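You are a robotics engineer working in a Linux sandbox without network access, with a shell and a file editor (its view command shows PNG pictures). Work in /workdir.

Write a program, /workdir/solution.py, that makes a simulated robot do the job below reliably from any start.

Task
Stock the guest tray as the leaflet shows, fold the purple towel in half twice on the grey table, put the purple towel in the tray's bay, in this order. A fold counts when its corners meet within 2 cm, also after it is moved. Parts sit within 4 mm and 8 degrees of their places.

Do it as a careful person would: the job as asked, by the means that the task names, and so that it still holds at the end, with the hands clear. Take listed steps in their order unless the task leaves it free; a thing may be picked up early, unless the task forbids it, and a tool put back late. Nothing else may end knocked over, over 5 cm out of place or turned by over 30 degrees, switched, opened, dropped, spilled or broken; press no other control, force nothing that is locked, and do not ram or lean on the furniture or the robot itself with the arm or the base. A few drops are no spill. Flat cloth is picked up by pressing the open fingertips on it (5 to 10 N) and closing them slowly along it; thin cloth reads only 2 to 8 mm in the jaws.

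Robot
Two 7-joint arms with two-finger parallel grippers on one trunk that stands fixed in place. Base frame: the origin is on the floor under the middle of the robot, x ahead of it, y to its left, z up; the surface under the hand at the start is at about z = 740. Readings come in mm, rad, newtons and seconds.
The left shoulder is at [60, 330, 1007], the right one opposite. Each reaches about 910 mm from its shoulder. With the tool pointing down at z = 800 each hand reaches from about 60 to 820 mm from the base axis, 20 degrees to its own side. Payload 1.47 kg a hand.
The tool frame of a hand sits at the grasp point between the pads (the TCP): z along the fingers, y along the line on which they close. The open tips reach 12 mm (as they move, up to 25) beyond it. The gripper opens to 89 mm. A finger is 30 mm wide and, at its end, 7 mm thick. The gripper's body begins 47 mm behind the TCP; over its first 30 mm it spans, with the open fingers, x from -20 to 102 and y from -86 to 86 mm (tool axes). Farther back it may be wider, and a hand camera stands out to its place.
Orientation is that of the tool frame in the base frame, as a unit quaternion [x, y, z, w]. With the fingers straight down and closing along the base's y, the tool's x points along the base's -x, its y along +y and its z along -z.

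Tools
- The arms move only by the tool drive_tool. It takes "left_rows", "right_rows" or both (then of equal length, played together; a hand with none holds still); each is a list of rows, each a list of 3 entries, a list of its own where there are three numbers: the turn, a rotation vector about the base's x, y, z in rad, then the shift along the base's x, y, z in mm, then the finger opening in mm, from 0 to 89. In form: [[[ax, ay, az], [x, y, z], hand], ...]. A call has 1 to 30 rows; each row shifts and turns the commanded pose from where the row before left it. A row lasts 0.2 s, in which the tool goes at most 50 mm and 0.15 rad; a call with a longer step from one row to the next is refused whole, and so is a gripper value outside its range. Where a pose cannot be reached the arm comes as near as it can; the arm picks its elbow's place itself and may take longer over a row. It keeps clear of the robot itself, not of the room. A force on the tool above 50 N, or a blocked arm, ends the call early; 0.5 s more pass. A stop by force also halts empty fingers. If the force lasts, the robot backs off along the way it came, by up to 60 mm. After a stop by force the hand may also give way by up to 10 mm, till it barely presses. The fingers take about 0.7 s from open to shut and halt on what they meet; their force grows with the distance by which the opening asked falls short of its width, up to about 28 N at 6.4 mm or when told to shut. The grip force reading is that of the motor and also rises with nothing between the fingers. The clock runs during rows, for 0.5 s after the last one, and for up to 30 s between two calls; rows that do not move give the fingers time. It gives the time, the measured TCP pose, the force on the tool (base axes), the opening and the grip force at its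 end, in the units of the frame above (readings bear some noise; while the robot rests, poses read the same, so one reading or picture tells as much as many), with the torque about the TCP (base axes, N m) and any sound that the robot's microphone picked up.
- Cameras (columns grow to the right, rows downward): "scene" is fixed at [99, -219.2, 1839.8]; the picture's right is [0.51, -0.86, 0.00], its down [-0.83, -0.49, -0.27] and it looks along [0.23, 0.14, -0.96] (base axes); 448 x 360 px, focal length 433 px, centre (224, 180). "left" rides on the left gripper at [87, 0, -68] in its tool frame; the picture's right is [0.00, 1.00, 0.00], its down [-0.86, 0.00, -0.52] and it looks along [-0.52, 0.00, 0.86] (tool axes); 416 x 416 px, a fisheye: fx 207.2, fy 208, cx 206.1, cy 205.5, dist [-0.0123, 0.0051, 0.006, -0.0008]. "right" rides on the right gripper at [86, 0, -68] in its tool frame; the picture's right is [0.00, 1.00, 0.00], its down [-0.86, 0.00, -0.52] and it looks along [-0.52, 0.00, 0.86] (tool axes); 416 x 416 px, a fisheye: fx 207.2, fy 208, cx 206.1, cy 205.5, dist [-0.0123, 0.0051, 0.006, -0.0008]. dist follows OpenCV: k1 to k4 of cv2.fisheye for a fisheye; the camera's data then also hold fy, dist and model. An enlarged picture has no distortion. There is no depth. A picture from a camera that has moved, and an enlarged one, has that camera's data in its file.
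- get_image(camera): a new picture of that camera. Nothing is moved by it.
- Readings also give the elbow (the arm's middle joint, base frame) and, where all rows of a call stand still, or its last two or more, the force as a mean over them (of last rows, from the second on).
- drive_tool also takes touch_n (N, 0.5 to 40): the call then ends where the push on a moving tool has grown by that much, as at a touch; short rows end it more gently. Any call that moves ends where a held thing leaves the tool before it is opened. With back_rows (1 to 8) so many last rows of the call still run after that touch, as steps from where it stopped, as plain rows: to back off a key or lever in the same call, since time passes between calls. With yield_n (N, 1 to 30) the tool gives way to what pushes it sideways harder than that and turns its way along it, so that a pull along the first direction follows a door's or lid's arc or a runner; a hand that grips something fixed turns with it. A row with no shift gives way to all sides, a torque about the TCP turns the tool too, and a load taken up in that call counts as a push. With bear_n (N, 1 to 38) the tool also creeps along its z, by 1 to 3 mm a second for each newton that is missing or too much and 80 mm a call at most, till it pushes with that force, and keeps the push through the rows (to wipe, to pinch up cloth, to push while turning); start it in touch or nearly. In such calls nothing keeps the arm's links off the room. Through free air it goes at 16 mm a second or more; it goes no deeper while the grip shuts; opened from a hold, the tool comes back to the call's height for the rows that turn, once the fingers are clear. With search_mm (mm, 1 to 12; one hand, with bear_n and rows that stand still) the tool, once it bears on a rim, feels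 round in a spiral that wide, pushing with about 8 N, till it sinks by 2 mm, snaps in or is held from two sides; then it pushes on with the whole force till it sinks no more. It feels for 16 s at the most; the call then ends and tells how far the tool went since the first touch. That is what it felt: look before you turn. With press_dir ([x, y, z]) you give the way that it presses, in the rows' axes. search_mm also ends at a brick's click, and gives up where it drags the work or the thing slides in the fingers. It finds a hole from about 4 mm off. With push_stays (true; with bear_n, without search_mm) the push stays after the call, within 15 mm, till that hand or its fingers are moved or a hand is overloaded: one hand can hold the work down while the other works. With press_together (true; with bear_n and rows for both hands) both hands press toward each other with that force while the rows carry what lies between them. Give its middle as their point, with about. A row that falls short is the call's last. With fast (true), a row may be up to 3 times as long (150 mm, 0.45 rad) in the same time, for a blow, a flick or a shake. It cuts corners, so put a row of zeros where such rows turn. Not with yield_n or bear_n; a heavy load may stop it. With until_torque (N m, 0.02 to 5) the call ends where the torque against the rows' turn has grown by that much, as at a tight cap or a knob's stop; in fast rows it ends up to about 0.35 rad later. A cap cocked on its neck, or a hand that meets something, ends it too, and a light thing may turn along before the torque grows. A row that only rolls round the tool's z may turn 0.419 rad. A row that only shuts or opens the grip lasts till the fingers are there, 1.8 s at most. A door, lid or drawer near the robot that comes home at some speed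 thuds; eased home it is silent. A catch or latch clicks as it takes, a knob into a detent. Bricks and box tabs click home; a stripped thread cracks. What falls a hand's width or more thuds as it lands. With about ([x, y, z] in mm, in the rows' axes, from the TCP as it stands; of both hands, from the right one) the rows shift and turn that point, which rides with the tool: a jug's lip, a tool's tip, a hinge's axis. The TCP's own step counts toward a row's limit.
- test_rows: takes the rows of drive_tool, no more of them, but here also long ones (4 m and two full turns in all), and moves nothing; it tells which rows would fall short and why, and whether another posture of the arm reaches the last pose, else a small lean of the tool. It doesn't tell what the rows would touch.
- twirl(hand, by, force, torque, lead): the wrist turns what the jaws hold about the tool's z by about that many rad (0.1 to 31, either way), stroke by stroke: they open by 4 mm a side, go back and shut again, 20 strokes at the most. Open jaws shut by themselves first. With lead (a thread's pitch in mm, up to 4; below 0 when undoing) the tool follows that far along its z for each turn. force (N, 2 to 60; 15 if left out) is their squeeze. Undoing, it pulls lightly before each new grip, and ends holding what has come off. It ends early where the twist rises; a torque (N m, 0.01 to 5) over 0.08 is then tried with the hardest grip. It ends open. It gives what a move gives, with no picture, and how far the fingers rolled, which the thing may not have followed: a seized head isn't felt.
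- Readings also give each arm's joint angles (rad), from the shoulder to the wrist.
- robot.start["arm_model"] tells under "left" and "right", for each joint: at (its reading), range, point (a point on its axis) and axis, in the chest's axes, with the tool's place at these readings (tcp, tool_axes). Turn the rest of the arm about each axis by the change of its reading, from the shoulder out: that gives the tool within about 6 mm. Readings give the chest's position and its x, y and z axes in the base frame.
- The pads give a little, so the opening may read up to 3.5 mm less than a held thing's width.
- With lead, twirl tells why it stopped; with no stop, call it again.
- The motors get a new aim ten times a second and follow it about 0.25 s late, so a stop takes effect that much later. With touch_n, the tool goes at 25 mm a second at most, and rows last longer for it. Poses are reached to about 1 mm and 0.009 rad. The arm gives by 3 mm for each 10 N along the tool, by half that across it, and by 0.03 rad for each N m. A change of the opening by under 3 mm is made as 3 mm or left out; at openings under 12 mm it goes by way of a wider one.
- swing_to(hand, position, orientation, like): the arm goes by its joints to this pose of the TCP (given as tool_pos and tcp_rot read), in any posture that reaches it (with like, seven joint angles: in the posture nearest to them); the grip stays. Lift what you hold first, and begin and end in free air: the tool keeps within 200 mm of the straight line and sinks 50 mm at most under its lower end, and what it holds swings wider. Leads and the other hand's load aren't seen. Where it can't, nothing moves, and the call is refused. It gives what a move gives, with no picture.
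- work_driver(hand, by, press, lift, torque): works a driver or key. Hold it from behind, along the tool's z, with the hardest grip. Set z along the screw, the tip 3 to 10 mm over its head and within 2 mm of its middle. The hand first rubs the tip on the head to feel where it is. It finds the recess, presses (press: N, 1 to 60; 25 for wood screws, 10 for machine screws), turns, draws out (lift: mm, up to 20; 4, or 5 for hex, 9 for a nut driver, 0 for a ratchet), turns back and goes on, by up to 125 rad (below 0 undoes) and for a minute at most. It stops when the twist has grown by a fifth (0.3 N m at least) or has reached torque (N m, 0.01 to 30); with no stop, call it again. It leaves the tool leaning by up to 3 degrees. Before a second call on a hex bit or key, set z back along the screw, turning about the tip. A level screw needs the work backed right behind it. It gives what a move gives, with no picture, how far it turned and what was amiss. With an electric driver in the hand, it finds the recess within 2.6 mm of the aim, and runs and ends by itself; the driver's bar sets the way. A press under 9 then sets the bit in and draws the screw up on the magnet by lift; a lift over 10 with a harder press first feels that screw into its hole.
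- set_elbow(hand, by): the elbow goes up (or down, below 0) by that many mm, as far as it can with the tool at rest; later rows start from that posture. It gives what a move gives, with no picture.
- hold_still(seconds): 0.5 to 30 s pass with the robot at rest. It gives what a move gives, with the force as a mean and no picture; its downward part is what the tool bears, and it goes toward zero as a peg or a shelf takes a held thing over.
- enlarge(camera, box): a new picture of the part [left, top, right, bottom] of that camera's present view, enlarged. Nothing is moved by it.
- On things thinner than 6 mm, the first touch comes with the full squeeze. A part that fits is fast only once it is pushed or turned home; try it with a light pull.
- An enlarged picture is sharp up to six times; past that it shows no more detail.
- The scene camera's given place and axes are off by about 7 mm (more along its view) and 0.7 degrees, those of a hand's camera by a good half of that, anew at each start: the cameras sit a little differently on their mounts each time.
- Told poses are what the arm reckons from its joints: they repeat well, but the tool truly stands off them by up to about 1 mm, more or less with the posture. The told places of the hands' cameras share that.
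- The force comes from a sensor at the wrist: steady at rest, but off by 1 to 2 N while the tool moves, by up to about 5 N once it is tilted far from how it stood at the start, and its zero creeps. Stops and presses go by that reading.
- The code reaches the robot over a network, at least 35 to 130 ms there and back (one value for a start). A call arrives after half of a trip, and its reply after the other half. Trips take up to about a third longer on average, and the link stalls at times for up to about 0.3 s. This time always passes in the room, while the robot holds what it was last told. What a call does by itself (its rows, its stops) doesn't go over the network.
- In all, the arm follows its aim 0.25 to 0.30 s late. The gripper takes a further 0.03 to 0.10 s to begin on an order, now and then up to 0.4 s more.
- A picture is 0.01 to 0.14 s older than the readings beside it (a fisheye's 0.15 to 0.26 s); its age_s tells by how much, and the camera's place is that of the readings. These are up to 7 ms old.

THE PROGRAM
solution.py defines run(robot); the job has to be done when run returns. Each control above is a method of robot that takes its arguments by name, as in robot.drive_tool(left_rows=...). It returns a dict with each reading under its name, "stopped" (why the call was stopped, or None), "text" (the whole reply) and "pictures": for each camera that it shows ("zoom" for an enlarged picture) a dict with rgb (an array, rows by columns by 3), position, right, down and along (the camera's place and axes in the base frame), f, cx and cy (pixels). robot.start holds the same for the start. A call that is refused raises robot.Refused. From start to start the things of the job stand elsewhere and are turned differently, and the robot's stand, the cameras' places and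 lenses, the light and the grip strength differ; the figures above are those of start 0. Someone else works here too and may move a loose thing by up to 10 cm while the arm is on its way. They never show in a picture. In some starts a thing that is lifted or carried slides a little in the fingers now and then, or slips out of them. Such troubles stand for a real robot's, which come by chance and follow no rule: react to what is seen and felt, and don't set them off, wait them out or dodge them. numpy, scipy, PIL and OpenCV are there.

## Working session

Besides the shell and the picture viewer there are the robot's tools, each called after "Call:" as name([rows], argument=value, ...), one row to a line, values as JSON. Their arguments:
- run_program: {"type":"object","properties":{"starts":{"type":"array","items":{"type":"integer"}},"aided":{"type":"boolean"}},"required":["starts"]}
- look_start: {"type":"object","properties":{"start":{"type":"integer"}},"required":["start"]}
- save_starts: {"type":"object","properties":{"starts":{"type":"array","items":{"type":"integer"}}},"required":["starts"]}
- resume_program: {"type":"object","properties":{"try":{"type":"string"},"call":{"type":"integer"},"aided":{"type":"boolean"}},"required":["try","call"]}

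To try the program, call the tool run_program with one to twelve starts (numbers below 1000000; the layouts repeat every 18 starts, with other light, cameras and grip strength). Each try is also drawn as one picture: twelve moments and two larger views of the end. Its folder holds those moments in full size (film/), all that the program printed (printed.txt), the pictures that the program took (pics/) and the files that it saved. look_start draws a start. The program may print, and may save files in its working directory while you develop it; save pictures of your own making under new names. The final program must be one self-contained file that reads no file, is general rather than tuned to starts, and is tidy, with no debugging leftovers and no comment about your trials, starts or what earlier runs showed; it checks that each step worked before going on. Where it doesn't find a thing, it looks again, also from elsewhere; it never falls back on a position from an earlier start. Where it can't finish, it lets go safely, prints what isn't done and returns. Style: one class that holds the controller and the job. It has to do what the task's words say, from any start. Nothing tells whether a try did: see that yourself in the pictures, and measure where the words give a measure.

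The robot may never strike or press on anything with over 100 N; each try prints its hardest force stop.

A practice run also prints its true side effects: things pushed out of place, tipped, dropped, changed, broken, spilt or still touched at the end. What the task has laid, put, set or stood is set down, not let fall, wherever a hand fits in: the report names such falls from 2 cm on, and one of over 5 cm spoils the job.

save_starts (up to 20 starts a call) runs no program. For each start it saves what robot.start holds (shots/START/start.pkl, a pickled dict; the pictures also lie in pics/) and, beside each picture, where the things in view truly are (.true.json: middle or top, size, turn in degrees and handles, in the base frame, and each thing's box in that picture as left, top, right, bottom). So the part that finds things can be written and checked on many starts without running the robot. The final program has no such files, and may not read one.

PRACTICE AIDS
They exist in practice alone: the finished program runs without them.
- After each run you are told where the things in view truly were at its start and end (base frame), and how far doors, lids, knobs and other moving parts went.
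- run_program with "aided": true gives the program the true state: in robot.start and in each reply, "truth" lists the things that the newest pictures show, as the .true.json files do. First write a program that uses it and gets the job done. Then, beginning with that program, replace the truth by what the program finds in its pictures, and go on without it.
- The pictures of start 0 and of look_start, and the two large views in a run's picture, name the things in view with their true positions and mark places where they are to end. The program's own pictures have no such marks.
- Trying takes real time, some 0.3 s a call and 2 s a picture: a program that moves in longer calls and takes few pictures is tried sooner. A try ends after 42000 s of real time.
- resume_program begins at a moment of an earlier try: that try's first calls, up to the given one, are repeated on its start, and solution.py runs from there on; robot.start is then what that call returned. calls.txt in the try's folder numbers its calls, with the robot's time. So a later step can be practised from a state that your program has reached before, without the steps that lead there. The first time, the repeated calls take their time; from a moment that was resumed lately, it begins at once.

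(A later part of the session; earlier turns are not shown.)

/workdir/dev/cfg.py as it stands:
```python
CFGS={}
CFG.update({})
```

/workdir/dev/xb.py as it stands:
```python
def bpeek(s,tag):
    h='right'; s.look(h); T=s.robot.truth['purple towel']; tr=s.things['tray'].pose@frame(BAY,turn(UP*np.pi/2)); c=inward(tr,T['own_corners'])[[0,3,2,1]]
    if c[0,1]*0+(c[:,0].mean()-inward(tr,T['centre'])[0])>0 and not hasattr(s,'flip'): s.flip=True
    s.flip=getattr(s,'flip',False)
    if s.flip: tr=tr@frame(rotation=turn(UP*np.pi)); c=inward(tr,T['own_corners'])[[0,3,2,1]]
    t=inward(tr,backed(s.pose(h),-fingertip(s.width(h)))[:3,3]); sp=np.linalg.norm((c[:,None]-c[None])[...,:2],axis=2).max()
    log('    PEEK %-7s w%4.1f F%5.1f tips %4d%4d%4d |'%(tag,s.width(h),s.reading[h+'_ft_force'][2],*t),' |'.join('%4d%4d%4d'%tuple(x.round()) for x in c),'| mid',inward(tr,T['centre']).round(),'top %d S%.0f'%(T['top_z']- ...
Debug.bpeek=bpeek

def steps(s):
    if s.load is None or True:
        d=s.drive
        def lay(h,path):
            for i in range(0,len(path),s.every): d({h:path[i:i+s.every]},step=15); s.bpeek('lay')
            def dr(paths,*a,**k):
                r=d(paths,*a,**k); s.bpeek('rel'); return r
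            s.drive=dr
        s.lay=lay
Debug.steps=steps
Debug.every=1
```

```bash
cd /workdir; cat src/e_cloth.py; sed -n 1,340p src/f_job.py
```

```text
# The room that the hands need between the flat towel and other things.
TOWEL_ROOM = {"board": 12, "tray": 30, "leaflet": 30}
# By the towel's number of layers: how high it may lie.
THICKNESS = {1: 9, 2: 17, 4: 32}
# The least width that the jaws read when they hold all its layers.
HELD = {1: 2.2, 2: 6.4, 4: 8.8}
# Where the folds take hold, ahead and to the left of the corner that moves, and where they lay that hold, from the
# corner that it is to meet. The far edge is laid a little to the left, as it takes the shorter way round next time.
NEAR_FOLD = {"left": ((-35, -25, 0), (43, -19, 0)), "right": ((-35, 25, 0), (39.5, 39.5, 0))}
LEFT_FOLD = ((75, 50, 0), (75.5, -44, 0))
FOLDED_SIZE = (173, 130)
# The folded towel is scooped up along its diagonal, at this offset from where its four corners meet.
DIAGONAL = np.array([0.8, -0.6, 0])
SCOOP = np.array([54.0, -38, 0])
SCOOP_OPENING = 79
CARRYING_LEAN = 0.2
# How far along the diagonal and how high the fingertips go, to lift it without dragging and to lay it flat again.
LIFTING = ((16, 27), (34, 55), (44, 150))
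LAYING = ((120, 170), (105, 140), (63, 82), (22, 44), (0, 32))


def towel_lack(pose, things, brink):
    """How much room the flat towel lacks at a pose: for the fingers, the cameras and the bent left arm."""
    length, width, _ = 2 * SHAPES["towel"].half
    edges = outward(pose, along(rim(length, width, 4), 20)[0])
    cameras = outward(pose, ground_grid((0, 0), (length / 2 - 13, width / 2 + 87), 20, 70).reshape(-1, 3))
    reach = np.linalg.norm((outward(pose, [[43 - length / 2, width / 2 - 15, 0]]) - SHOULDERS["left"])[:, :2], axis=1)
    lacks = [brink + 2 - edges[:, 0], 5 - gaps(cameras, things), 312 - reach]
    lacks += [TOWEL_ROOM.get(thing.name, 30) - gaps(edges, [thing]) for thing in things]
    return np.linalg.norm(np.maximum(np.concatenate(lacks), 0), 4)


def towel_spot(towel, things, brink):
    """Where the flat towel should lie to be folded, or None if it lies well enough."""
    sides = [thing for thing in things if thing.name != "leaflet"]
    spot = min((frame((brink + 6 + towel.shape.half[0], y, TABLE)) for y in range(-300, 300, 4)),
               key=lambda pose: towel_lack(pose, sides, brink) + abs((pose - towel.pose)[1, 3]) / 40)
    return spot if towel_lack(towel.pose, things, brink) > towel_lack(spot, things, brink) + 7 else None


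def room_spot(towel, tool, opening, things, brink):
    """Where the folded towel should lie for the right hand to have room at a pose on it, or None if it has."""
    gripper = outward(tool, gripper_points(opening))
    tips = gripper[gripper[:, 2] < TABLE + 12]
    edges = outward(towel.pose, along(rim(SHAPES["towel"].half[0], towel.size[1], 4), 20)[0])

    def lack(shift):
        lacks = [9 - gaps(gripper + shift, things), 3 - gaps(edges + shift, things),
                 brink + 8 - (tips + shift)[:, 0], brink - (edges + shift)[:, 0]]
        return np.concatenate(lacks).max()

    def cost(shift):
        far = max(np.linalg.norm((towel.corners[0] + shift - SHOULDERS["right"])[:2]) - 600, 0)
        return max(lack(shift), 0) + max(lack(0.8 * shift), 0) / 2 + np.linalg.norm(shift) / 25 + far / 8

    best = min((turn(UP * angle) @ [length, 0, 0]
                for angle, length in product(np.radians(np.arange(-105, 106, 15)), range(20, 151, 15))), key=cost)
    return shifted(towel.pose, best) if lack(np.zeros(3)) > max(lack(best), 0) + 3 else None


def pinching(tip, direction, side, lean, opening=0):
    """The tool pose that has a fingertip at a point, the other finger being behind it along a direction.

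    The fingers lean into that direction, and the camera stands out to its left (side 1) or right (-1).
    """
    tool = pointing_down(tip, heading(direction) + side * np.pi / 2, np.cross(direction, UP) * lean)
    return shifted(backed(tool, fingertip(opening)), -opening / 2 * (direction * np.cos(lean) + UP * np.sin(lean)))


def closing(opening):
    """Openings that shut the jaws slowly."""
    return [*np.arange(11.4, opening - 3, 3.4)[::-1], 0, 0]


def at_height(point, height):
    return np.array([*point[:2], TABLE + height])


def laying(tray, side, way):
    """Tool poses that trail the hanging towel into the bay, along it one way or the other, and their direction."""
    goal = tray @ frame(BAY, turn(UP * (way * np.pi / 2 + 0.07)))
    last, direction = outward(goal, SCOOP + [-79, 65, 0]), goal[:3, :3] @ DIAGONAL
    path = [pinching(last + direction * out + UP * up, direction, side, CARRYING_LEAN, 14) for out, up in LAYING]
    return path, direction


# --------------------------------------------------------------------------------------------- job

# Words by which the reasons for a stop are told apart.
TOUCH, SLIP, ANY = "as much as was asked", "left the tool", ""


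class GuestTrayJob:
    """Controls the robot and does the job. A step that goes wrong raises RuntimeError."""

    def __init__(self, robot):
        self.robot = robot
        self.reading = dict(robot.start)
        self.openings = dict.fromkeys(HANDS, 89.0)
        self.cameras = {hand: SimpleNamespace(correction=np.eye(4), grey=None, lens=None) for hand in HANDS}
        self.things = {}
        self.seats = {}
        self.seated = set()
        self.brink = None
        self.load = None
        self.failed_takes = []
        self.detours = dict.fromkeys(PARTS, 0)
        self.slides = dict.fromkeys(THICKNESS, 0)
        self.troubles = (RuntimeError, robot.Refused)

    def work(self):
        steps = [("look over the table", self.prepare), ("stock the tray", self.stock_tray),
                 ("fold the towel", self.fold_towel), ("put the towel in the bay", self.stow_towel)]
        try:
            while steps:
                steps[0][1]()
                steps.pop(0)
        except self.troubles as trouble:
            print(f"Not done: {', '.join(name for name, _ in steps)} ({trouble}).")
        for hand in HANDS:
            try:
                self.let_go(hand)
                self.park(hand)
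            except self.troubles as trouble:
                print(f"The {hand} hand is not parked ({trouble}).")

    # ------------------------------------------------------------------------------------- moving

    def pose(self, hand):
        return frame(self.reading[hand + "_tool_pos"], Rotation.from_quat(self.reading[hand + "_tcp_rot"]).as_matrix())

    def width(self, hand):
        return self.reading[hand + "_gripper_width"]

    def is_at(self, hand, pose, slack=4):
        return close_to(self.pose(hand), pose, slack)

    def rows(self, paths, opening=None, step=45, swing=0.14):
        """Rows that lead the tools together through their lists of poses."""
        rows, last = {hand: [] for hand in paths}, {hand: self.pose(hand) for hand in paths}
        for index, poses in enumerate(zip(*paths.values())):
            moves = [(turn_between(last[hand], pose), (pose - last[hand])[:3, 3]) for hand, pose in zip(paths, poses)]
            count = 1 + int((np.linalg.norm(moves, axis=2) / [swing, step]).max())
            for hand, pose, move in zip(paths, poses, moves):
                grip = self.openings[hand] if opening is None else opening[index] if np.ndim(opening) else opening
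                rows[hand] += [[*(np.array(move) / count).tolist(), float(grip)]] * count
                last[hand] = pose
        return rows

    def drive(self, paths, opening=None, step=45, awaited=TOUCH, **options):
        """Play paths; tells whether an awaited stop, such as a touch, ended them."""
        rows = self.rows(paths, opening, step)
        for first in range(0, len(next(iter(rows.values()))), 30):
            chunks = {hand: each[first:first + 30] for hand, each in rows.items()}
            self.reading = self.robot.drive_tool(**{hand + "_rows": each for hand, each in chunks.items()}, **options)
            self.openings.update({hand: each[-1][2] for hand, each in chunks.items()})
            if self.reading["stopped"]:
                if awaited in self.reading["stopped"]:
                    return True
                raise RuntimeError(self.reading["stopped"])
        return False

    def set_grip(self, hand, opening):
        self.drive({hand: [self.pose(hand)] * 2}, opening)

    def swing(self, hand, pose):
        """Go to a pose in free air by the joints, into the arm's handiest posture."""
        start = self.robot.start
        chest = frame(start["chest position"], np.transpose(start["chest axes"]))
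        angles = solve_joints(start["arm_model"][hand], chest, pose, handy_joints(hand, pose))
        self.reading = self.robot.swing_to(hand=hand, position=pose[:3, 3].tolist(), like=angles.tolist(),
                                           orientation=Rotation.from_matrix(pose[:3, :3]).as_quat().tolist())
        if self.reading["stopped"]:
            raise RuntimeError(self.reading["stopped"])

    def cross(self, hand, pose):
        """Swing to a pose; if no way to it is found, to one above it, or in two goes."""
        higher, halfway = (shifted(each, UP * 40) for each in (pose, glide(hand, self.pose(hand), pose, 2)[0]))
        for stops in ([pose], [higher], [halfway, higher]):
            with suppress(self.robot.Refused):
                for stop in stops:
                    self.swing(hand, stop)
                return
        raise RuntimeError(f"the {hand} arm finds no way across")

    def travel(self, hand, end, opening=None, slack=4):
        """Go to a pose, passing over everything unless it is close by.

        The left arm crosses by its joints, which keeps its elbow off the wall; the right one only if it must.
        """
        load = self.load if self.load and self.load.hand == hand else None
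        landing = [shifted(end, UP * 6), end, end]
        if self.is_at(hand, end, max(25, slack)):
            self.drive({hand: landing}, opening)
        elif hand == "right":
            self.drive({hand: route(hand, self.pose(hand), end, load)[:-1] + landing}, opening)
        if not self.is_at(hand, end, slack):
            self.drive({hand: [raised(self.pose(hand), load, 50)]}, opening)
            self.cross(hand, raised(end, load, 50))
            self.drive({hand: landing})
        if not self.is_at(hand, end, slack):
            raise RuntimeError(f"the {hand} arm falls short")

    def station(self, x, y, angle, z):
        """A pose above the table, with room left between the arm and the wall."""
        limit = self.things["walls"].pose[1, 3] - 130 if "walls" in self.things else 300
        return pointing_down((x, min(y, limit), z), np.radians(angle))

    def park(self, hand):
        pose = self.station(*PARKING[hand], 1040)
        if not self.is_at(hand, pose, 30):
            self.travel(hand, pose, 89)

    def use(self, hand):
        """Get the other hand out of this one's way."""
        self.park(HANDS[hand == "left"])

    def let_go(self, hand):
        """Set down what a hand still holds, open it and lift it clear."""
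        if self.openings[hand] < self.width(hand) - 2:
            pose = self.pose(hand)
            self.drive({hand: [shifted(pose, UP * min(0, TABLE + 27 - pose[2, 3]))]}, step=3, awaited=ANY, touch_n=3)
            self.set_grip(hand, min(89, self.width(hand) + 12))
        if self.load and self.load.hand == hand:
            name, below, self.load = self.load.name, self.pose(hand) @ self.load.hold, None
            if name in PARTS:
                self.things[name].pose = levelled(name, below, self.others(name))
        self.drive({hand: [raised(self.pose(hand))]}, step=25)

    def can_do(self, plan, poses, margin=0):
        """Whether the arm reaches some poses in turn and keeps off the leaflet, the walls and the other hand."""
        path, last = [], self.pose(plan.hand)
        for pose in poses:
            path, last = path + route(plan.hand, last, pose, plan), pose
        points = np.concatenate([np.r_[outward(pose, gripper_points(50)), forearm_points(pose)] for pose in path])
        rows = self.rows({plan.hand: path}, step=999, swing=9)[plan.hand]
        other = self.pose(HANDS[plan.hand == "left"])
        return (gaps(points, [self.things["leaflet"], self.things["walls"]]).min() > -margin
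                and np.linalg.norm((points - other[:3, 3])[:, :2], axis=1).min() > 70 - margin
                and "every row is in reach" in self.robot.test_rows(**{plan.hand + "_rows": rows})["text"])

    # ------------------------------------------------------------------------------------ looking

    def look(self, hand, thing=None, margin=15):
        """A wide view from a hand, or one enlarged round a thing."""
        camera, tool = self.cameras[hand], self.pose(hand)
        if thing is None:
            reply = self.robot.get_image(camera=hand)
        else:
            pixels = project(SimpleNamespace(**{**vars(camera.lens), "tool": tool}),
                             outward(thing.pose, box_corners(thing.shape.half + [margin, margin, 0])))
            half = np.clip(np.ptp(pixels, axis=0).max() / 2, 36, 150)
            middle = np.clip((pixels.min(0) + pixels.max(0)) / 2, half, len(camera.lens.room) - half)
            reply = self.robot.enlarge(camera=hand, box=[int(edge) for edge in (*(middle - half), *(middle + half))])
        view = make_view(next(iter(reply["pictures"].values())), camera, tool, self.width(hand))
        camera.lens = camera.lens or view
        if self.load and self.load.name == "bundle":
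            view.room *= cv2.dilate(colour_map(view, "towel"), np.ones((9, 9))) < 0.5
        return view

    def others(self, name):
        return [thing for thing in self.things.values() if thing.name != name]

    def note(self, thing):
        """Take note of where a thing is; what sits in the tray goes with it, or is struck off if it has left."""
        if thing.name == "tray" and self.seated:
            move = thing.pose @ inverse(self.things["tray"].pose)
            for name in self.seated:
                self.things[name].pose = move @ self.things[name].pose
        if thing.name in self.seated and not self.sits(thing):
            self.seated.remove(thing.name)
        self.things[thing.name] = thing

    def survey(self):
        """Wide views of the whole table, by hand."""
        views = {hand: [] for hand in HANDS}
        for stations in zip(*SURVEY.values()):
            for hand, station in zip(HANDS, stations):
                self.travel(hand, self.station(*station, 935), 89, 10)
            for hand in HANDS:
                views[hand].append(self.look(hand))
        return views

    def look_around(self, hand, place, close=()):
        """Wide views of a place from three sides, and enlarged ones of some things."""
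        offset = place[:2] - SHOULDERS[hand][:2]
        x, y = SHOULDERS[hand][:2] + unit(offset) * np.clip(np.linalg.norm(offset), 300, 600)
        views = []
        for swivel in np.array([80, 0, -80]) * (1 if posture(hand, self.pose(hand))[1] > 0 else -1):
            pose = self.station(min(x, 500), y, np.degrees(heading(offset)) + swivel, 950)
            self.travel(hand, raised(pose, self.load), None if self.load else 89, 50)
            views += [self.look(hand, thing) for thing in (None, *close)]
        return views

    def search(self, name, hand):
        """Find a thing again: round where it was, and if that leaves doubt all over the table."""
        pose, others = self.things[name].pose, self.others(name)
        hints = [pose, self.seat(name)] if name in self.seats else [pose]
        if not self.load and abs(pose[1, 3] - 20) > 130:
            hand = "left" if pose[1, 3] > 0 else "right"
        self.use(hand)
        views = self.look_around(hand, pose[:3, 3])
        thing = find(name, views, (pose[:2, 3], 170), others, hints)
        if thing.rating < PLAIN and not self.load:
            thing = best_of([thing, find(name, sum(self.survey().values(), []), TABLE_ZONE, others, hints)])
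        elif name in PARTS and not beside(self.things["tray"], thing.pose[:3, 3], 0):
            self.measure_tray(hand, "tray", views, SURE)
        if thing.rating < SURE:
            raise RuntimeError(f"the {name} is not to be seen")
        self.note(thing)

    def prepare(self):
        """Bring the arms into a handy posture, true the cameras and find everything."""
        self.cross("right", pointing_down((400, -380, 1000), 0))
        self.cross("left", pointing_down((400, 290, 1000), -np.pi / 2))
        self.note(find_walls([self.look("left")]))
        views = self.survey()
        for hand in HANDS:
            calibrate_on_fingers(views[hand])
        everywhere = views["left"] + views["right"]
        self.note(find_walls(views["left"]))
        for name in ("tray", *ROUND, "soap", "dish", "rack", "board"):
            hand, zone = ("right", TRAY_ZONE) if name == "tray" else ("left", PARTS_ZONE)
            thing = find(name, views[hand], zone, self.others(name))
            if thing.rating < SURE:
                thing = best_of([thing, find(name, everywhere, TABLE_ZONE, self.others(name))])
            self.note(thing)
            if thing.rating < SURE:
                self.search(name, hand)
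            if name == "tray":
                self.note(find_leaflet(everywhere, self.things["tray"]))
        for hand, names in (("right", ["tray"]), ("left", [*ROUND, "soap", "rack"])):
            fit([self.things[name] for name in names], views[hand], list(self.things.values()), (2, 1.5, 1),
                LEVEL_DOUBT if hand == "right" else FREE_DOUBT, camera=self.cameras[hand])
        self.brink = find_brink(everywhere)
        self.seats = find_seats(self.things["tray"], views["right"])
        self.note(find_towel(everywhere, 6) or make_thing("towel", frame([*TABLE_ZONE[0], TABLE])))
        for name in PARTS:
            thing = refit_resting(name, self.things[name].pose, views["left"], self.others(name))
            if thing.rating > SURE:
                self.note(thing)

    # ----------------------------------------------------------------------------------- stocking

    def stock_tray(self):
        for lenience in (1.1, 1.2, LENIENCE):
            for name in PARTS:
                self.stock(name)
            self.inspect(lenience)
            if self.seated == set(PARTS):
                return
        raise RuntimeError(f"out of place: {', '.join(set(PARTS) - self.seated)}")

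    def stock(self, name):
        """Bring a part into its seat, by way of a free spot where the right hand can't do it at once."""
        last, hand, moving, lost = "it does not sit right", "right", name, False
        for attempt in range(11):
            plan = None
            try:
                if lost:
                    self.let_go(hand)
                    self.search(moving, hand)
                if name in self.seated or self.sits(self.things[name], min(1 + attempt / 15, LENIENCE)):
                    return self.seated.add(name)
                moving, lost = name, False
                plan = self.plan(name, True) or self.plan_room(name)
                hand, moving = plan.hand, plan.name
                if self.pick(plan):
                    if not (plan.direct and self.put(True)):
                        self.put(False)
                        self.detours[moving] += 1
                    self.check(hand, moving)
            except self.troubles as trouble:
                if lost and "not to be seen" in str(last):
                    raise
                last, lost = trouble, True
                self.failed_takes += [plan.take] if plan else []
        if lost or name not in self.seated:
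            raise RuntimeError(f"the {name} is not in its place: {last}")

    def inspect(self, lenience=LENIENCE):
        """Look at the stocked tray from three sides, strike off what has left its seat and give the views."""
        self.use("right")
        views = self.look_around("right", self.things["tray"].pose[:3, 3], [self.things["soap"]])
        tray = refit("tray", self.things["tray"].pose, views, self.others("tray"))
        if tray.rating > SURE:
            self.note(tray)
        else:
            self.search("tray", "right")
        for name in ("soap", *ROUND):
            thing = refit_expected(name, self.seat(name), views, self.others(name), [np.eye(4)])
            if thing.rating < SURE or not self.sits(thing, lenience):
                self.search(name, "right")
        return views

    def seat(self, name):
        return self.things["tray"].pose @ self.seats[name]

    def sits(self, thing, lenience=1.0):
        return (misfit(thing.name, thing.pose, self.seat(thing.name)) <= lenience * PLAY[thing.name]).all()

    def plan(self, name, to_seat, shunned=()):
        """The best way to take a part and to set it down in its seat or at a free spot, or None."""
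        others, shunned = self.others(name), [*shunned, (self.things[name].pose, 50)]
        takes = [take for hand in HANDS for take in takings(hand, self.things[name], others, self.failed_takes)[:10]]
        plans = [plan for take in takes if to_seat and take.hand == "right"
                 for plan in placings(take, self.seat(name), others, True)[:2]]
        spots, seat = free_spots(self.things[name], others, shunned), self.seat(name)[:3, 3]
        # A detour does not spare the arm the way to the seat, and each further one is less likely to help.
        detour = min(strain("right", pointing_down(seat, bearing("right", seat))), 10) + 6 * self.detours[name]
        for spot in spots or [None]:
            if spot is not None:
                plans += [plan for take in takes for plan in placings(take, spot, others, False)[:1]]
            for plan in sorted(plans, key=lambda plan: plan.cost + detour * (not plan.direct))[:20]:
                self.use(plan.hand)
                if self.can_do(plan, [plan.take, plan.put]):
                    plan.spots = spots
                    return plan
            plans = []
        return None

    def plan_room(self, name):
        """A plan to move away a loose part that keeps the hands from another."""
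        thing = self.things[name]
```

```bash
cd /workdir; sed -n 341,700p src/f_job.py
```

```text
        apart = {other: np.linalg.norm((self.things[other].pose - thing.pose)[:2, 3])
                 for other in set(PARTS) - self.seated - {name}}
        for other in sorted(apart, key=apart.get):
            plan = apart[other] < 140 and self.plan(other, False, [(thing.pose, 150)])
            if plan:
                return plan
        raise RuntimeError("no way to take it")

    def pick(self, plan):
        """Take a part after a close look; tells whether it still lay as the plan supposed."""
        hand, name = plan.hand, plan.name
        self.travel(hand, shifted(backed(plan.take, 20), UP * 40), plan.width + plan.slack)
        before = self.things[name]
        thing = refit_resting(name, before.pose, [self.look(hand, before)], self.others(name))
        if thing.rating < SURE:
            raise RuntimeError(f"the {name} is gone")
        self.note(thing)
        take = nearest_turn(name, thing.pose, before.pose) @ inverse(plan.hold)
        if (misfit(name, thing.pose, before.pose) > (6, 6, 0.14)).any():
            return False
        self.drive({hand: [shifted(backed(take, 20), UP * 20)]})
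        if self.drive({hand: [backed(take, 20), take]}, step=4, touch_n=5) and not self.is_at(hand, take):
            raise RuntimeError(f"the fingers met something at the {name}")
        self.set_grip(hand, plan.width - 10)
        if not self.feels(plan):
            raise RuntimeError(f"the {name} is not between the fingers")
        self.load, self.seated = plan, self.seated - {name}
        self.drive({hand: [shifted(self.pose(hand), UP * 25)]}, step=12)
        return True

    def feels(self, plan):
        """Whether the shut jaws read the width of the part that they should hold."""
        return abs(self.width(plan.hand) - plan.width + 1) <= 4

    def measure_load(self, with_tray):
        """See how the held part sits in the fingers and, from the same place, where the tray is."""
        load, tool = self.load, self.pose(self.load.hand)
        expected = make_thing(load.name, tool @ load.hold)
        views = [self.look(load.hand, expected, 25)]
        thing = refit_held(load.name, expected.pose, views, self.others(load.name), tool)
        if thing.rating < SURE and not self.feels(load):
            raise RuntimeError(f"the {load.name} has left the hand")
        self.note(thing if thing.rating > SURE else expected)
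        load.hold = inverse(tool) @ self.things[load.name].pose
        if with_tray:
            self.measure_tray(load.hand, "deck", views)

    def measure_tray(self, hand, outline, views, plain=0.5):
        """See from here where the tray is; if that is in doubt, look from elsewhere too."""
        here, views = self.pose(hand), views + [self.look(hand)]
        seen = refit(outline, self.things["tray"].pose, views, self.others("tray"))
        # A mere glimpse can confirm the tray's place, but not correct it.
        glimpse = seen.rating * seen.seen < 140
        if seen.rating < plain or glimpse and not close_to(seen.pose, self.things["tray"].pose, 4):
            self.search("tray", hand)
            self.travel(hand, here)
            seen = refit(outline, self.things["tray"].pose, views, self.others("tray"))
        if seen.rating > plain and not glimpse:
            self.note(SimpleNamespace(**{**vars(self.things["tray"]), "pose": seen.pose, "rating": seen.rating}))

    def put(self, direct):
        """Lower the held part into its seat, or else at a free spot; tells whether it went down."""
        load, name, hand = self.load, self.load.name, self.load.hand
        entry = 18 if direct and name in ("rack", *ROUND) else 6
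        for _ in range(6):
            load.take, others = self.pose(hand), self.others(name)
            places = [self.seat(name)] if direct else load.spots
            plan = next((plan for place in places for plan in placings(load, place, others, direct)[:6]
                         if self.can_do(plan, [plan.put], 12)), None)
            if not plan:
                break
            self.travel(hand, shifted(plan.put, UP * (entry + 14)))
            self.measure_load(direct)
            goal = nearest_turn(name, self.seat(name) if direct else plan.goal, self.things[name].pose)
            sideways, _, angle = misfit(name, self.things[name].pose, goal)
            if sideways < 5 and angle < 0.12 and self.lower(goal, entry, direct):
                return True
        if not direct:
            raise RuntimeError(f"no room to set the {name} down")
        return False

    def lower(self, goal, entry, direct):
        """Lower the held part to a goal until it touches, and let go if it is down."""
        load, hand = self.load, self.load.hand
        put = goal @ inverse(load.hold)
        tips = outward(put, gripper_points(round(load.width)))[:, 2].min()
        drop = max(0, TABLE + TIP_FLOOR.get(load.name, 0) * direct - tips)
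        limit = put[2, 3] + drop + (3 if direct and load.name == "dish" else 7)
        snug = direct and load.name in ("dish", *ROUND)
        for nudge in NUDGES if snug else NUDGES[:1]:
            aim = shifted(put, turn(UP * heading(put[:3, 1])) @ nudge)
            above, below = shifted(aim, UP * (entry + 5)), shifted(aim, UP * (drop or -2 - 4 * (not direct)))
            for _ in range(2):
                if not self.is_at(hand, above, 0.8):
                    self.drive({hand: [above, above]}, step=10)
            self.drive({hand: [below]}, step=1.5, touch_n=3.5)
            if snug and self.pose(hand)[2, 3] > limit:
                self.drive({hand: [shifted(below, -UP * 2)]}, step=1, touch_n=7)
            if self.pose(hand)[2, 3] <= limit:
                break
            self.drive({hand: [above]}, step=10)
        else:
            return False
        self.set_grip(hand, load.width + load.slack / 2)
        self.load, self.things[load.name].pose = None, goal
        self.seated |= {load.name} if direct else set()
        self.drive({hand: [backed(self.pose(hand), 20), shifted(backed(self.pose(hand), 20), UP * 40)]}, step=15)
        return True

    def check(self, hand, name):
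        """Look at a part that was set down, and at the tray if it is to sit there."""
        self.set_grip(hand, 89)
        views = [self.look(hand, self.things[name], 25)]
        if name in self.seated:
            self.measure_tray(hand, "deck", views)
        pose = self.things[name].pose
        tilts = [pose @ frame(UP * 4, turn(lean)) @ inverse(pose)
                 for lean in ([0, 0, 0], [0.2, 0, 0], [-0.2, 0, 0], [0, 0.15, 0], [0, -0.15, 0])]
        thing = refit_expected(name, pose, views, self.others(name), tilts)
        if thing.rating < SURE:
            raise RuntimeError(f"the {name} is not where it was set down")
        self.note(thing)

    # -------------------------------------------------------------------------------------- towel

    def look_at_towel(self):
        """Find the towel from both sides, and tell how many times it is folded."""
        for _ in range(3):
            pose = self.things["towel"].pose
            x, y = np.clip(pose[:2, 3], (340, -250), (500, 200))
            for hand, side in sorted(zip(HANDS, (1, -1)), key=lambda pair: pair[1] * (self.pose(pair[0])[1, 3] - y)):
                self.travel(hand, self.station(x, y + 105 * side, 90 * side, 935), 89, 30)
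            views = [self.look(hand) for hand in HANDS]
            towel = find_towel(views, 5) or find_towel(sum(self.survey().values(), []), 5)
            if not towel:
                raise RuntimeError("the towel is not to be seen")
            shares = towel.size / (2 * SHAPES["towel"].half[:2])
            folds = int((shares < 0.75).sum())
            towel = find_towel(views, 5 + 4 * folds) or towel
            for near, view in enumerate(views):
                side = find_towel([view], 5 + 4 * folds)
                if side and np.linalg.norm(side.corners[near] - towel.corners[near]) < 18:
                    towel.corners[near] = side.corners[near]
            if folds:
                # Its white stripe may lie along the crease, so the middle is reckoned from the near edge.
                towel.pose[:2, 3] = (towel.corners[:2].mean(0) + towel.pose[:3, 0] * SHAPES["towel"].half[0] / 2)[:2]
            self.note(towel)
            if np.linalg.norm((towel.pose - pose)[:2, 3]) < 40:
                break
        return folds

    def fold_towel(self):
        last = "it does not lie right"
        for _ in range(12):
            try:
                folds = self.look_at_towel()
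                if folds == 2:
                    if np.abs(self.things["towel"].size - FOLDED_SIZE).max() > 15:
                        print("Not done well: the towel is folded twice, but its corners do not meet.")
                    return
                (self.fold_left if folds else self.fold_near)()
            except self.troubles as trouble:
                last = trouble
                for hand in HANDS:
                    self.let_go(hand)
        raise RuntimeError(f"the towel is not folded: {last}")

    def slide_towel(self, spot, layers):
        """Press lightly on the towel and slide it to a spot with more room, if there is one; tells whether it did."""
        towel, others, opening = self.things["towel"], self.others("towel"), 50 if layers == 1 else 0
        if spot is None or self.slides[layers] >= 3:
            return False
        self.slides[layers] += 1
        way = inward(towel.pose, spot[:3, 3])[:2]
        lead = way / max(15, np.abs(way).max()) * (towel.size / 2 - 60)
        point = outward(towel.pose, [*lead, min(THICKNESS[layers], 22) + fingertip(opening)])
        move = spot @ inverse(towel.pose)
        options = [(hand, pointing_down(point, yaw)) for hand in HANDS for yaw in np.arange(4) * np.pi / 2]
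        hand, start = min(options, key=lambda option: 3 * (layers > 1 and option[0] == "left") + sum(
            strain(option[0], pose) + crowding(pose, opening, others) for pose in (option[1], move @ option[1])))
        self.use(hand)
        self.travel(hand, start, opening)
        self.drive({hand: [start] * 5 + [move @ start] * 2}, step=8, bear_n=4)
        self.drive({hand: [shifted(self.pose(hand), UP * 40)]}, step=20)
        towel.pose = spot
        return True

    def make_room(self, tool, opening, layers):
        """Slide the folded towel if the right hand lacks room at a pose on it; tells whether it did."""
        spot = room_spot(self.things["towel"], tool, opening, self.others("towel"), self.brink)
        return self.slide_towel(spot, layers)

    def fingertip_place(self, hand, direction):
        """Where the fingertip is that is foremost along a direction."""
        pose, width = self.pose(hand), self.width(hand)
        return outward(pose, [0, np.sign(pose[:3, 1] @ direction) * width / 2, fingertip(width)])

    def pinch(self, grips, direction, opening, lean, layers):
        """Press on the towel with one finger, and sweep a ridge up against it with the other, along a direction.

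        grips gives for each hand the first finger's place and its camera's side.
        """
        openings = [opening] * 7 + closing(opening)
        paths = {hand: [pinching(at_height(place, THICKNESS[layers]), direction, side, lean, max(each, 8))
                        for each in openings] for hand, (place, side) in grips.items()}
        self.approach({hand: path[0] for hand, path in paths.items()}, opening, layers)
        self.drive(paths, openings, bear_n=7)
        self.check_hold(grips, layers)

    def scoop(self, hand, place, direction, side):
        """Press on the folded towel with one finger, and sweep its corners up with the other along the table."""
        start = pinching(at_height(place, THICKNESS[4]), direction, side, 0.12, SCOOP_OPENING)
        self.approach({hand: start}, SCOOP_OPENING, 4)
        self.drive({hand: [start] * 10}, bear_n=9, push_stays=True)
        tip = self.fingertip_place(hand, direction)
        openings = [SCOOP_OPENING] * 4 + closing(SCOOP_OPENING)
        leans = np.arcsin(np.clip(tip[2] - TABLE - 2, 8, 20) / np.maximum(openings, 60))
        self.drive({hand: [pinching(tip, direction, side, lean, max(each, 8)) for lean, each in zip(leans, openings)]},
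                   openings, bear_n=9)
        self.check_hold([hand], 4)

    def approach(self, poses, opening, layers):
        """Bring the open fingers down to the towel, and see that it still lies where it did."""
        for hand, pose in poses.items():
            self.travel(hand, shifted(pose, UP * 50), opening)
        self.drive({hand: [pose] * 2 for hand, pose in poses.items()}, step=20)
        views = [self.look(hand) for hand in poses]
        if towel_misfit(self.things["towel"], views, THICKNESS[layers] + 5) > {1: 160, 2: 100, 4: 300}[layers]:
            raise RuntimeError("the towel has moved")

    def check_hold(self, hands, layers):
        if min(self.width(hand) for hand in hands) < HELD[layers]:
            raise RuntimeError("the towel is not between the fingers")

    def release(self, sides, direction, lean, opening, floor, comb=28):
        """Open the jaws back from their foremost fingers, above a floor, and comb the held edge over with those."""
        paths = {}
        openings = np.arange(opening, max(self.width(hand) for hand in sides) + 3, -5.5)[::-1]
        for hand, side in sides.items():
            tip = self.fingertip_place(hand, direction)
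            paths[hand] = [pinching([*tip[:2], max(tip[2], TABLE + floor + (each + 7) * np.sin(lean))],
                                    direction, side, lean, each) for each in openings]
        if self.drive(paths, openings, awaited=SLIP):
            self.drive({hand: path[-1:] * 3 for hand, path in paths.items()}, opening, step=15)
        self.drive({hand: [shifted(path[-1], UP * up - direction * comb) for up in (2, 90)]
                    for hand, path in paths.items()}, step=20)

    def turn_over(self, ends, direction, leans, rise):
        """Lead the pinched edge in an arc to where each hand's end and camera's side are given."""
        paths = {}
        for hand, (end, side) in ends.items():
            start = backed(self.pose(hand), -fingertip(0))[:3, 3]
            paths[hand] = [pinching(start + (end - start) * (1 - np.cos(angle)) / 2 + UP * rise * np.sin(angle),
                                    direction, side, np.interp(angle, (0, np.pi), leans))
                           for angle in np.linspace(0, np.pi, 11)[1:]]
        # The last stretch is a call of its own, so that the elbows can make way for it.
        for stretch in (slice(8), slice(8, None)):
            self.drive({hand: path[stretch] for hand, path in paths.items()}, step=30)

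    def fold_near(self):
        """Lay the far edge on the near one with both hands, unless room has to be made for that first."""
        towel = self.things["towel"]
        if self.slide_towel(towel_spot(towel, self.others("towel"), self.brink), 1):
            return
        axes, ahead, grips, ends = towel.pose[:3, :3], towel.pose[:3, 0], {}, {}
        for hand, side, near, far in zip(HANDS, (-1, 1), towel.corners, towel.corners[::-1]):
            grips[hand] = (far + axes @ NEAR_FOLD[hand][0], side)
            ends[hand] = (at_height(near + axes @ NEAR_FOLD[hand][1], 17), side)
        self.pinch(grips, -ahead, 45, 0, 1)
        self.turn_over(ends, -ahead, (0, -0.1), 95)
        self.check_hold(HANDS, 1)
        self.release({"left": 1, "right": -1}, ahead, 0.1, 47, 7)
        towel.pose = shifted(towel.pose, -ahead * towel.size[0] / 4)

    def fold_left(self):
        """Lay the right edge on the left one, unless room has to be made for that first."""
        towel, hand = self.things["towel"], "right"
        near_left, near_right = towel.corners[:2]
        left = unit(near_left - near_right)
        axes = np.c_[np.cross(left, UP), left, UP]
        place, end = near_right + axes @ LEFT_FOLD[0], near_left + axes @ LEFT_FOLD[1]
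        if self.make_room(pinching(at_height(place, 6), left, -1, 0.1, 60), 60, 2):
            return
        self.use(hand)
        self.pinch({hand: (place, -1)}, left, 60, 0.1, 2)
        self.turn_over({hand: (at_height(end, 30), -1)}, left, (0.1, -0.3), 70)
        self.check_hold([hand], 2)
        self.release({hand: 1}, -left, 0.3, 68, 14)
        towel.pose = shifted(towel.pose, left * 62)

    def stow_towel(self):
        last = "it does not lie in the bay"
        for _ in range(3):
            try:
                self.carry_towel()
            except self.troubles as trouble:
                last = trouble
                self.let_go("right")
            towel = find_towel(self.inspect(), 22)
            off = np.abs(inward(self.things["tray"].pose, towel.pose[:3, 3]) - BAY)[:2] if towel else np.inf
            if np.all(off < (45, 55)):
                self.note(towel)
                return self.stock_tray() if self.seated != set(PARTS) else None
            if np.all(off < 110):
                break
            self.fold_towel()
        raise RuntimeError(f"the towel is not stowed: {last}")

    def carry_towel(self):
        """Scoop up the folded towel by its four corners, and trail it into the bay."""
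        hand, others = "right", [thing for thing in self.others("towel") if thing.name != "tray"]
        while True:
            towel = self.things["towel"]
            place, direction = towel.corners[0] + towel.pose[:3, :3] @ SCOOP, towel.pose[:3, :3] @ DIAGONAL
            tool = pinching(at_height(place, 12), direction, -1, 0.12, SCOOP_OPENING)
            if not self.make_room(tool, SCOOP_OPENING, 4):
                break
            self.look_at_towel()

        def cost(side, way):
            path, _ = laying(self.things["tray"].pose, side, way)
            poses = [pinching(at_height(place, 30), direction, side, CARRYING_LEAN), *path]
            # Its spine should not hang over the bottles.
            return sum(strain(hand, pose) / 3 + crowding(pose, 55, others) for pose in poses) + 0.5 * way

        side, way = min(product((-1, 1), repeat=2), key=lambda option: cost(*option))
        self.use(hand)
        self.scoop(hand, place, direction, side)
        self.load = SimpleNamespace(name="bundle", hand=hand, hold=frame(UP * 100))
        self.drive({hand: [shifted(self.pose(hand), direction * out + UP * up) for out, up in LIFTING]}, step=20)
        self.travel(hand, raised(laying(self.things["tray"].pose, side, way)[0][0], self.load))
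        self.check_hold([hand], 4)
        self.measure_tray(hand, "tray", [], 0.42)
        path, direction = laying(self.things["tray"].pose, side, way)
        self.travel(hand, raised(path[0], self.load))
        self.drive({hand: path + path[-1:]}, step=15)
        self.load = None
        self.release({hand: side}, direction, 0.15, 55, 13, 0)


def run(robot):
    GuestTrayJob(robot).work()
```

```bash
cd /workdir; cp -r src src_wip; cat src_v16/[a-f]_*.py > solution.py; python3 -m py_compile solution.py && wc -l solution.py; awk 'length>120' solution.py; cat dev/fin.py; cat mk.py; ls dev
```

```text
1765 solution.py
import sys,re,glob,numpy as np
np.set_printoptions(precision=1,suppress=True,linewidth=200)
def load(runs):
    out=[]
    for r in runs:
        for d in sorted(glob.glob('/workdir/runs/%s_start*'%r),key=lambda d:int(d.split('start')[1])):
            L=open(d+'/out.txt').read().split('\n')
            H=[l for l in L if 'HALF' in l]; S=[l for l in L if 'SPREAD' in l and 'BAY' not in l]; B=[l for l in L if 'PEEK free' in l]
            if not(H and S and B): continue
            h=np.array(re.findall(r'-?\d+\.?\d*',H[-1].split('HALF')[1]),float)
            p=np.array(re.findall(r'-?\d+',re.search(r'0,  0, ?\d+ (.*) top',S[0]).group(1)),float).reshape(3,3)[:,:2]
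            n=np.array(re.findall(r'-?\d+',B[-1].split('tips')[1]),float); P=n[3:15].reshape(4,3)[:,:2]
            out.append((r+'_'+d.split('start')[1],h[[0,1,3,4]],p,(P-P[0])[1:],L[0]))
    return out
def spread(f):
    P=np.r_[[[0,0]],f]; return np.linalg.norm(P[:,None]-P[None],axis=2).max()
if __name__=='__main__':
    D=load(sys.argv[1:])
    for n,h,p,f,c in D: print('%-8s'%n,h,p.ravel(),'S%.0f'%spread(p),f.ravel(),'S%.1f'%spread(f),c[4:][:70] if len(c)>7 else '')
    for k,name in((1,'half'),(2,'post'),(3,'final')):
        X=np.array([d[k].ravel() for d in D]); print(name,X.mean(0),X.std(0))
    S=np.array([spread(d[3]) for d in D]); print('final spread mean %.1f sd %.1f max %.1f'%(S.mean(),S.std(),S.max()),' post',np.mean([spread(d[2]) for d in D]).round(1))
import pickle,subprocess
def mk(cfgs={},default={},extra=[]):
    D={}
    for n,c in cfgs.items():
        p=pickle.load(open('/workdir/shots/%d/start.pkl'%n,'rb'))['pictures']['scene']['position']; k=round(float(p[0]+p[1]),1); assert k not in D; D[k]=c
    open('/workdir/dev/cfg.py','w').write('CFGS=%r\nCFG.update(%r)\n'%(D,default))
    subprocess.run(['/workdir/build.sh','dev/debug.py',*extra,'dev/cfg.py']); print(list(cfgs))

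def res(run,before,steps,**cfg):
    """dev build that goes on from the last call before a traced step of an earlier try"""
    import re,base64
    L=open('/workdir/runs/%s/out.txt'%run).read().split('\n'); i=[k for k,l in enumerate(L) if l.strip().startswith(before)][0]
    call=int(re.search(r' c(\d+) ',L[i]).group(1)); n=[int(re.search(r'pic(\d+)',l).group(1)) for l in L[:i] if re.search(r'pic\d',l)][-1]
    f=open('/workdir/runs/%s/views.pkl'%run,'rb'); D=[pickle.load(f) for _ in range(n+2)]
    S=dict(things=D[-1]['things'],brink=230 if D[-1]['things']['leaflet'][0,3]<640 else 280,**{d['hand']:(d['correction'],d['grey']) for d in D})
    cfg=dict(cfg,steps=steps,towel=1,state=base64.b64encode(pickle.dumps(S,2)).decode())
    open('/workdir/dev/cfg.py','w').write('CFGS={}\nCFG.update(%r)\n'%cfg)
    subprocess.run(['/workdir/build.sh','dev/debug.py','dev/cfg.py'],stdout=subprocess.DEVNULL); print('call',call)

def xp(run,call,code,**cfg):
    """dev build that runs some code from a call of an earlier try on"""
    import base64,textwrap
    n=sum(1 for l in open('/workdir/runs/%s/calls.txt'%run) if l.split()[0].isdigit() and int(l.split()[0])<=call and l.split()[-1] in('get_image','enlarge'))
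    f=open('/workdir/runs/%s/views.pkl'%run,'rb'); D=[pickle.load(f) for _ in range(n)]
    S=dict(things=D[-1]['things'],brink=230 if D[-1]['things']['leaflet'][0,3]<640 else 280,**{d['hand']:(d['correction'],d['grey']) for d in D})
    cfg=dict(cfg,steps=['xp'],towel=1,watch=1,state=base64.b64encode(pickle.dumps(S,2)).decode())
    open('/workdir/dev/cfg.py','w').write('CFGS={}\nCFG.update(%r)\ndef xp(s):\n    s.openings={h:(0.0 if s.width(h)<22 else s.width(h)) for h in HANDS}; T=s.things["towel"]; ahead,left=T.pose[:3,0],T.pose[:3,1]; h="right"\n%s\nDebug.xp=xp\n'%(cfg,textwrap.indent(textwrap.dedent(code),'    ')))
    subprocess.run(['/workdir/build.sh','dev/debug.py','dev/xb.py','dev/cfg.py'],stdout=subprocess.DEVNULL)
arm.py
cal0.npy
calR.pkl
cfg.py
cl.py
crop.py
debug.py
ds.py
e1.py
e10.py
e11.py
e12.py
e13.py
e2.py
e3.py
e4.py
e5.py
e6.py
e7.py
e8.py
e9.py
ed.py
fin.py
fk.py
fr.py
ft.py
g58.pkl
lay.py
lib0.py
m2.py
m3.py
m4.py
m5.py
m6.py
meas.py
mf.py
o1.txt
o2.txt
rp.py
st.sh
t1.py
t10.py
t11.py
t12.py
t13.py
t14.py
t15.py
t16.py
t17.py
t18.py
t19.py
t2.py
t20.py
t21.py
t22.py
t23.py
t24.py
t25.py
t26.py
t27.py
t28.py
t29.py
t3.py
t30.py
t31.py
t32.py
t33.py
t34.py
t35.py
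t36.py
t37.py
t38.py
t39.py
t4.py
t40.py
t41.py
t42.py
t43.py
t44.py
t45.py
t46.py
t47.py
t48.py
t49.py
t5.py
t50.py
t51.py
t52.py
t53.py
t54.py
t55.py
t56.py
t57.py
t58.py
t59.py
t6.py
t60.py
t61.py
t62.py
t63.py
t64.py
t65.py
t66.py
t67.py
t7.py
t8.py
t9.py
tray0.pkl
world0.pkl
world1.pkl
world10.pkl
world11.pkl
world12.pkl
world13.pkl
world14.pkl
world15.pkl
world16.pkl
world17.pkl
world2.pkl
world3.pkl
world4.pkl
world5.pkl
world6.pkl
world7.pkl
world8.pkl
world9.pkl
x58.py
xa.py
xb.py
xc.py
xd.py
xe.py
```

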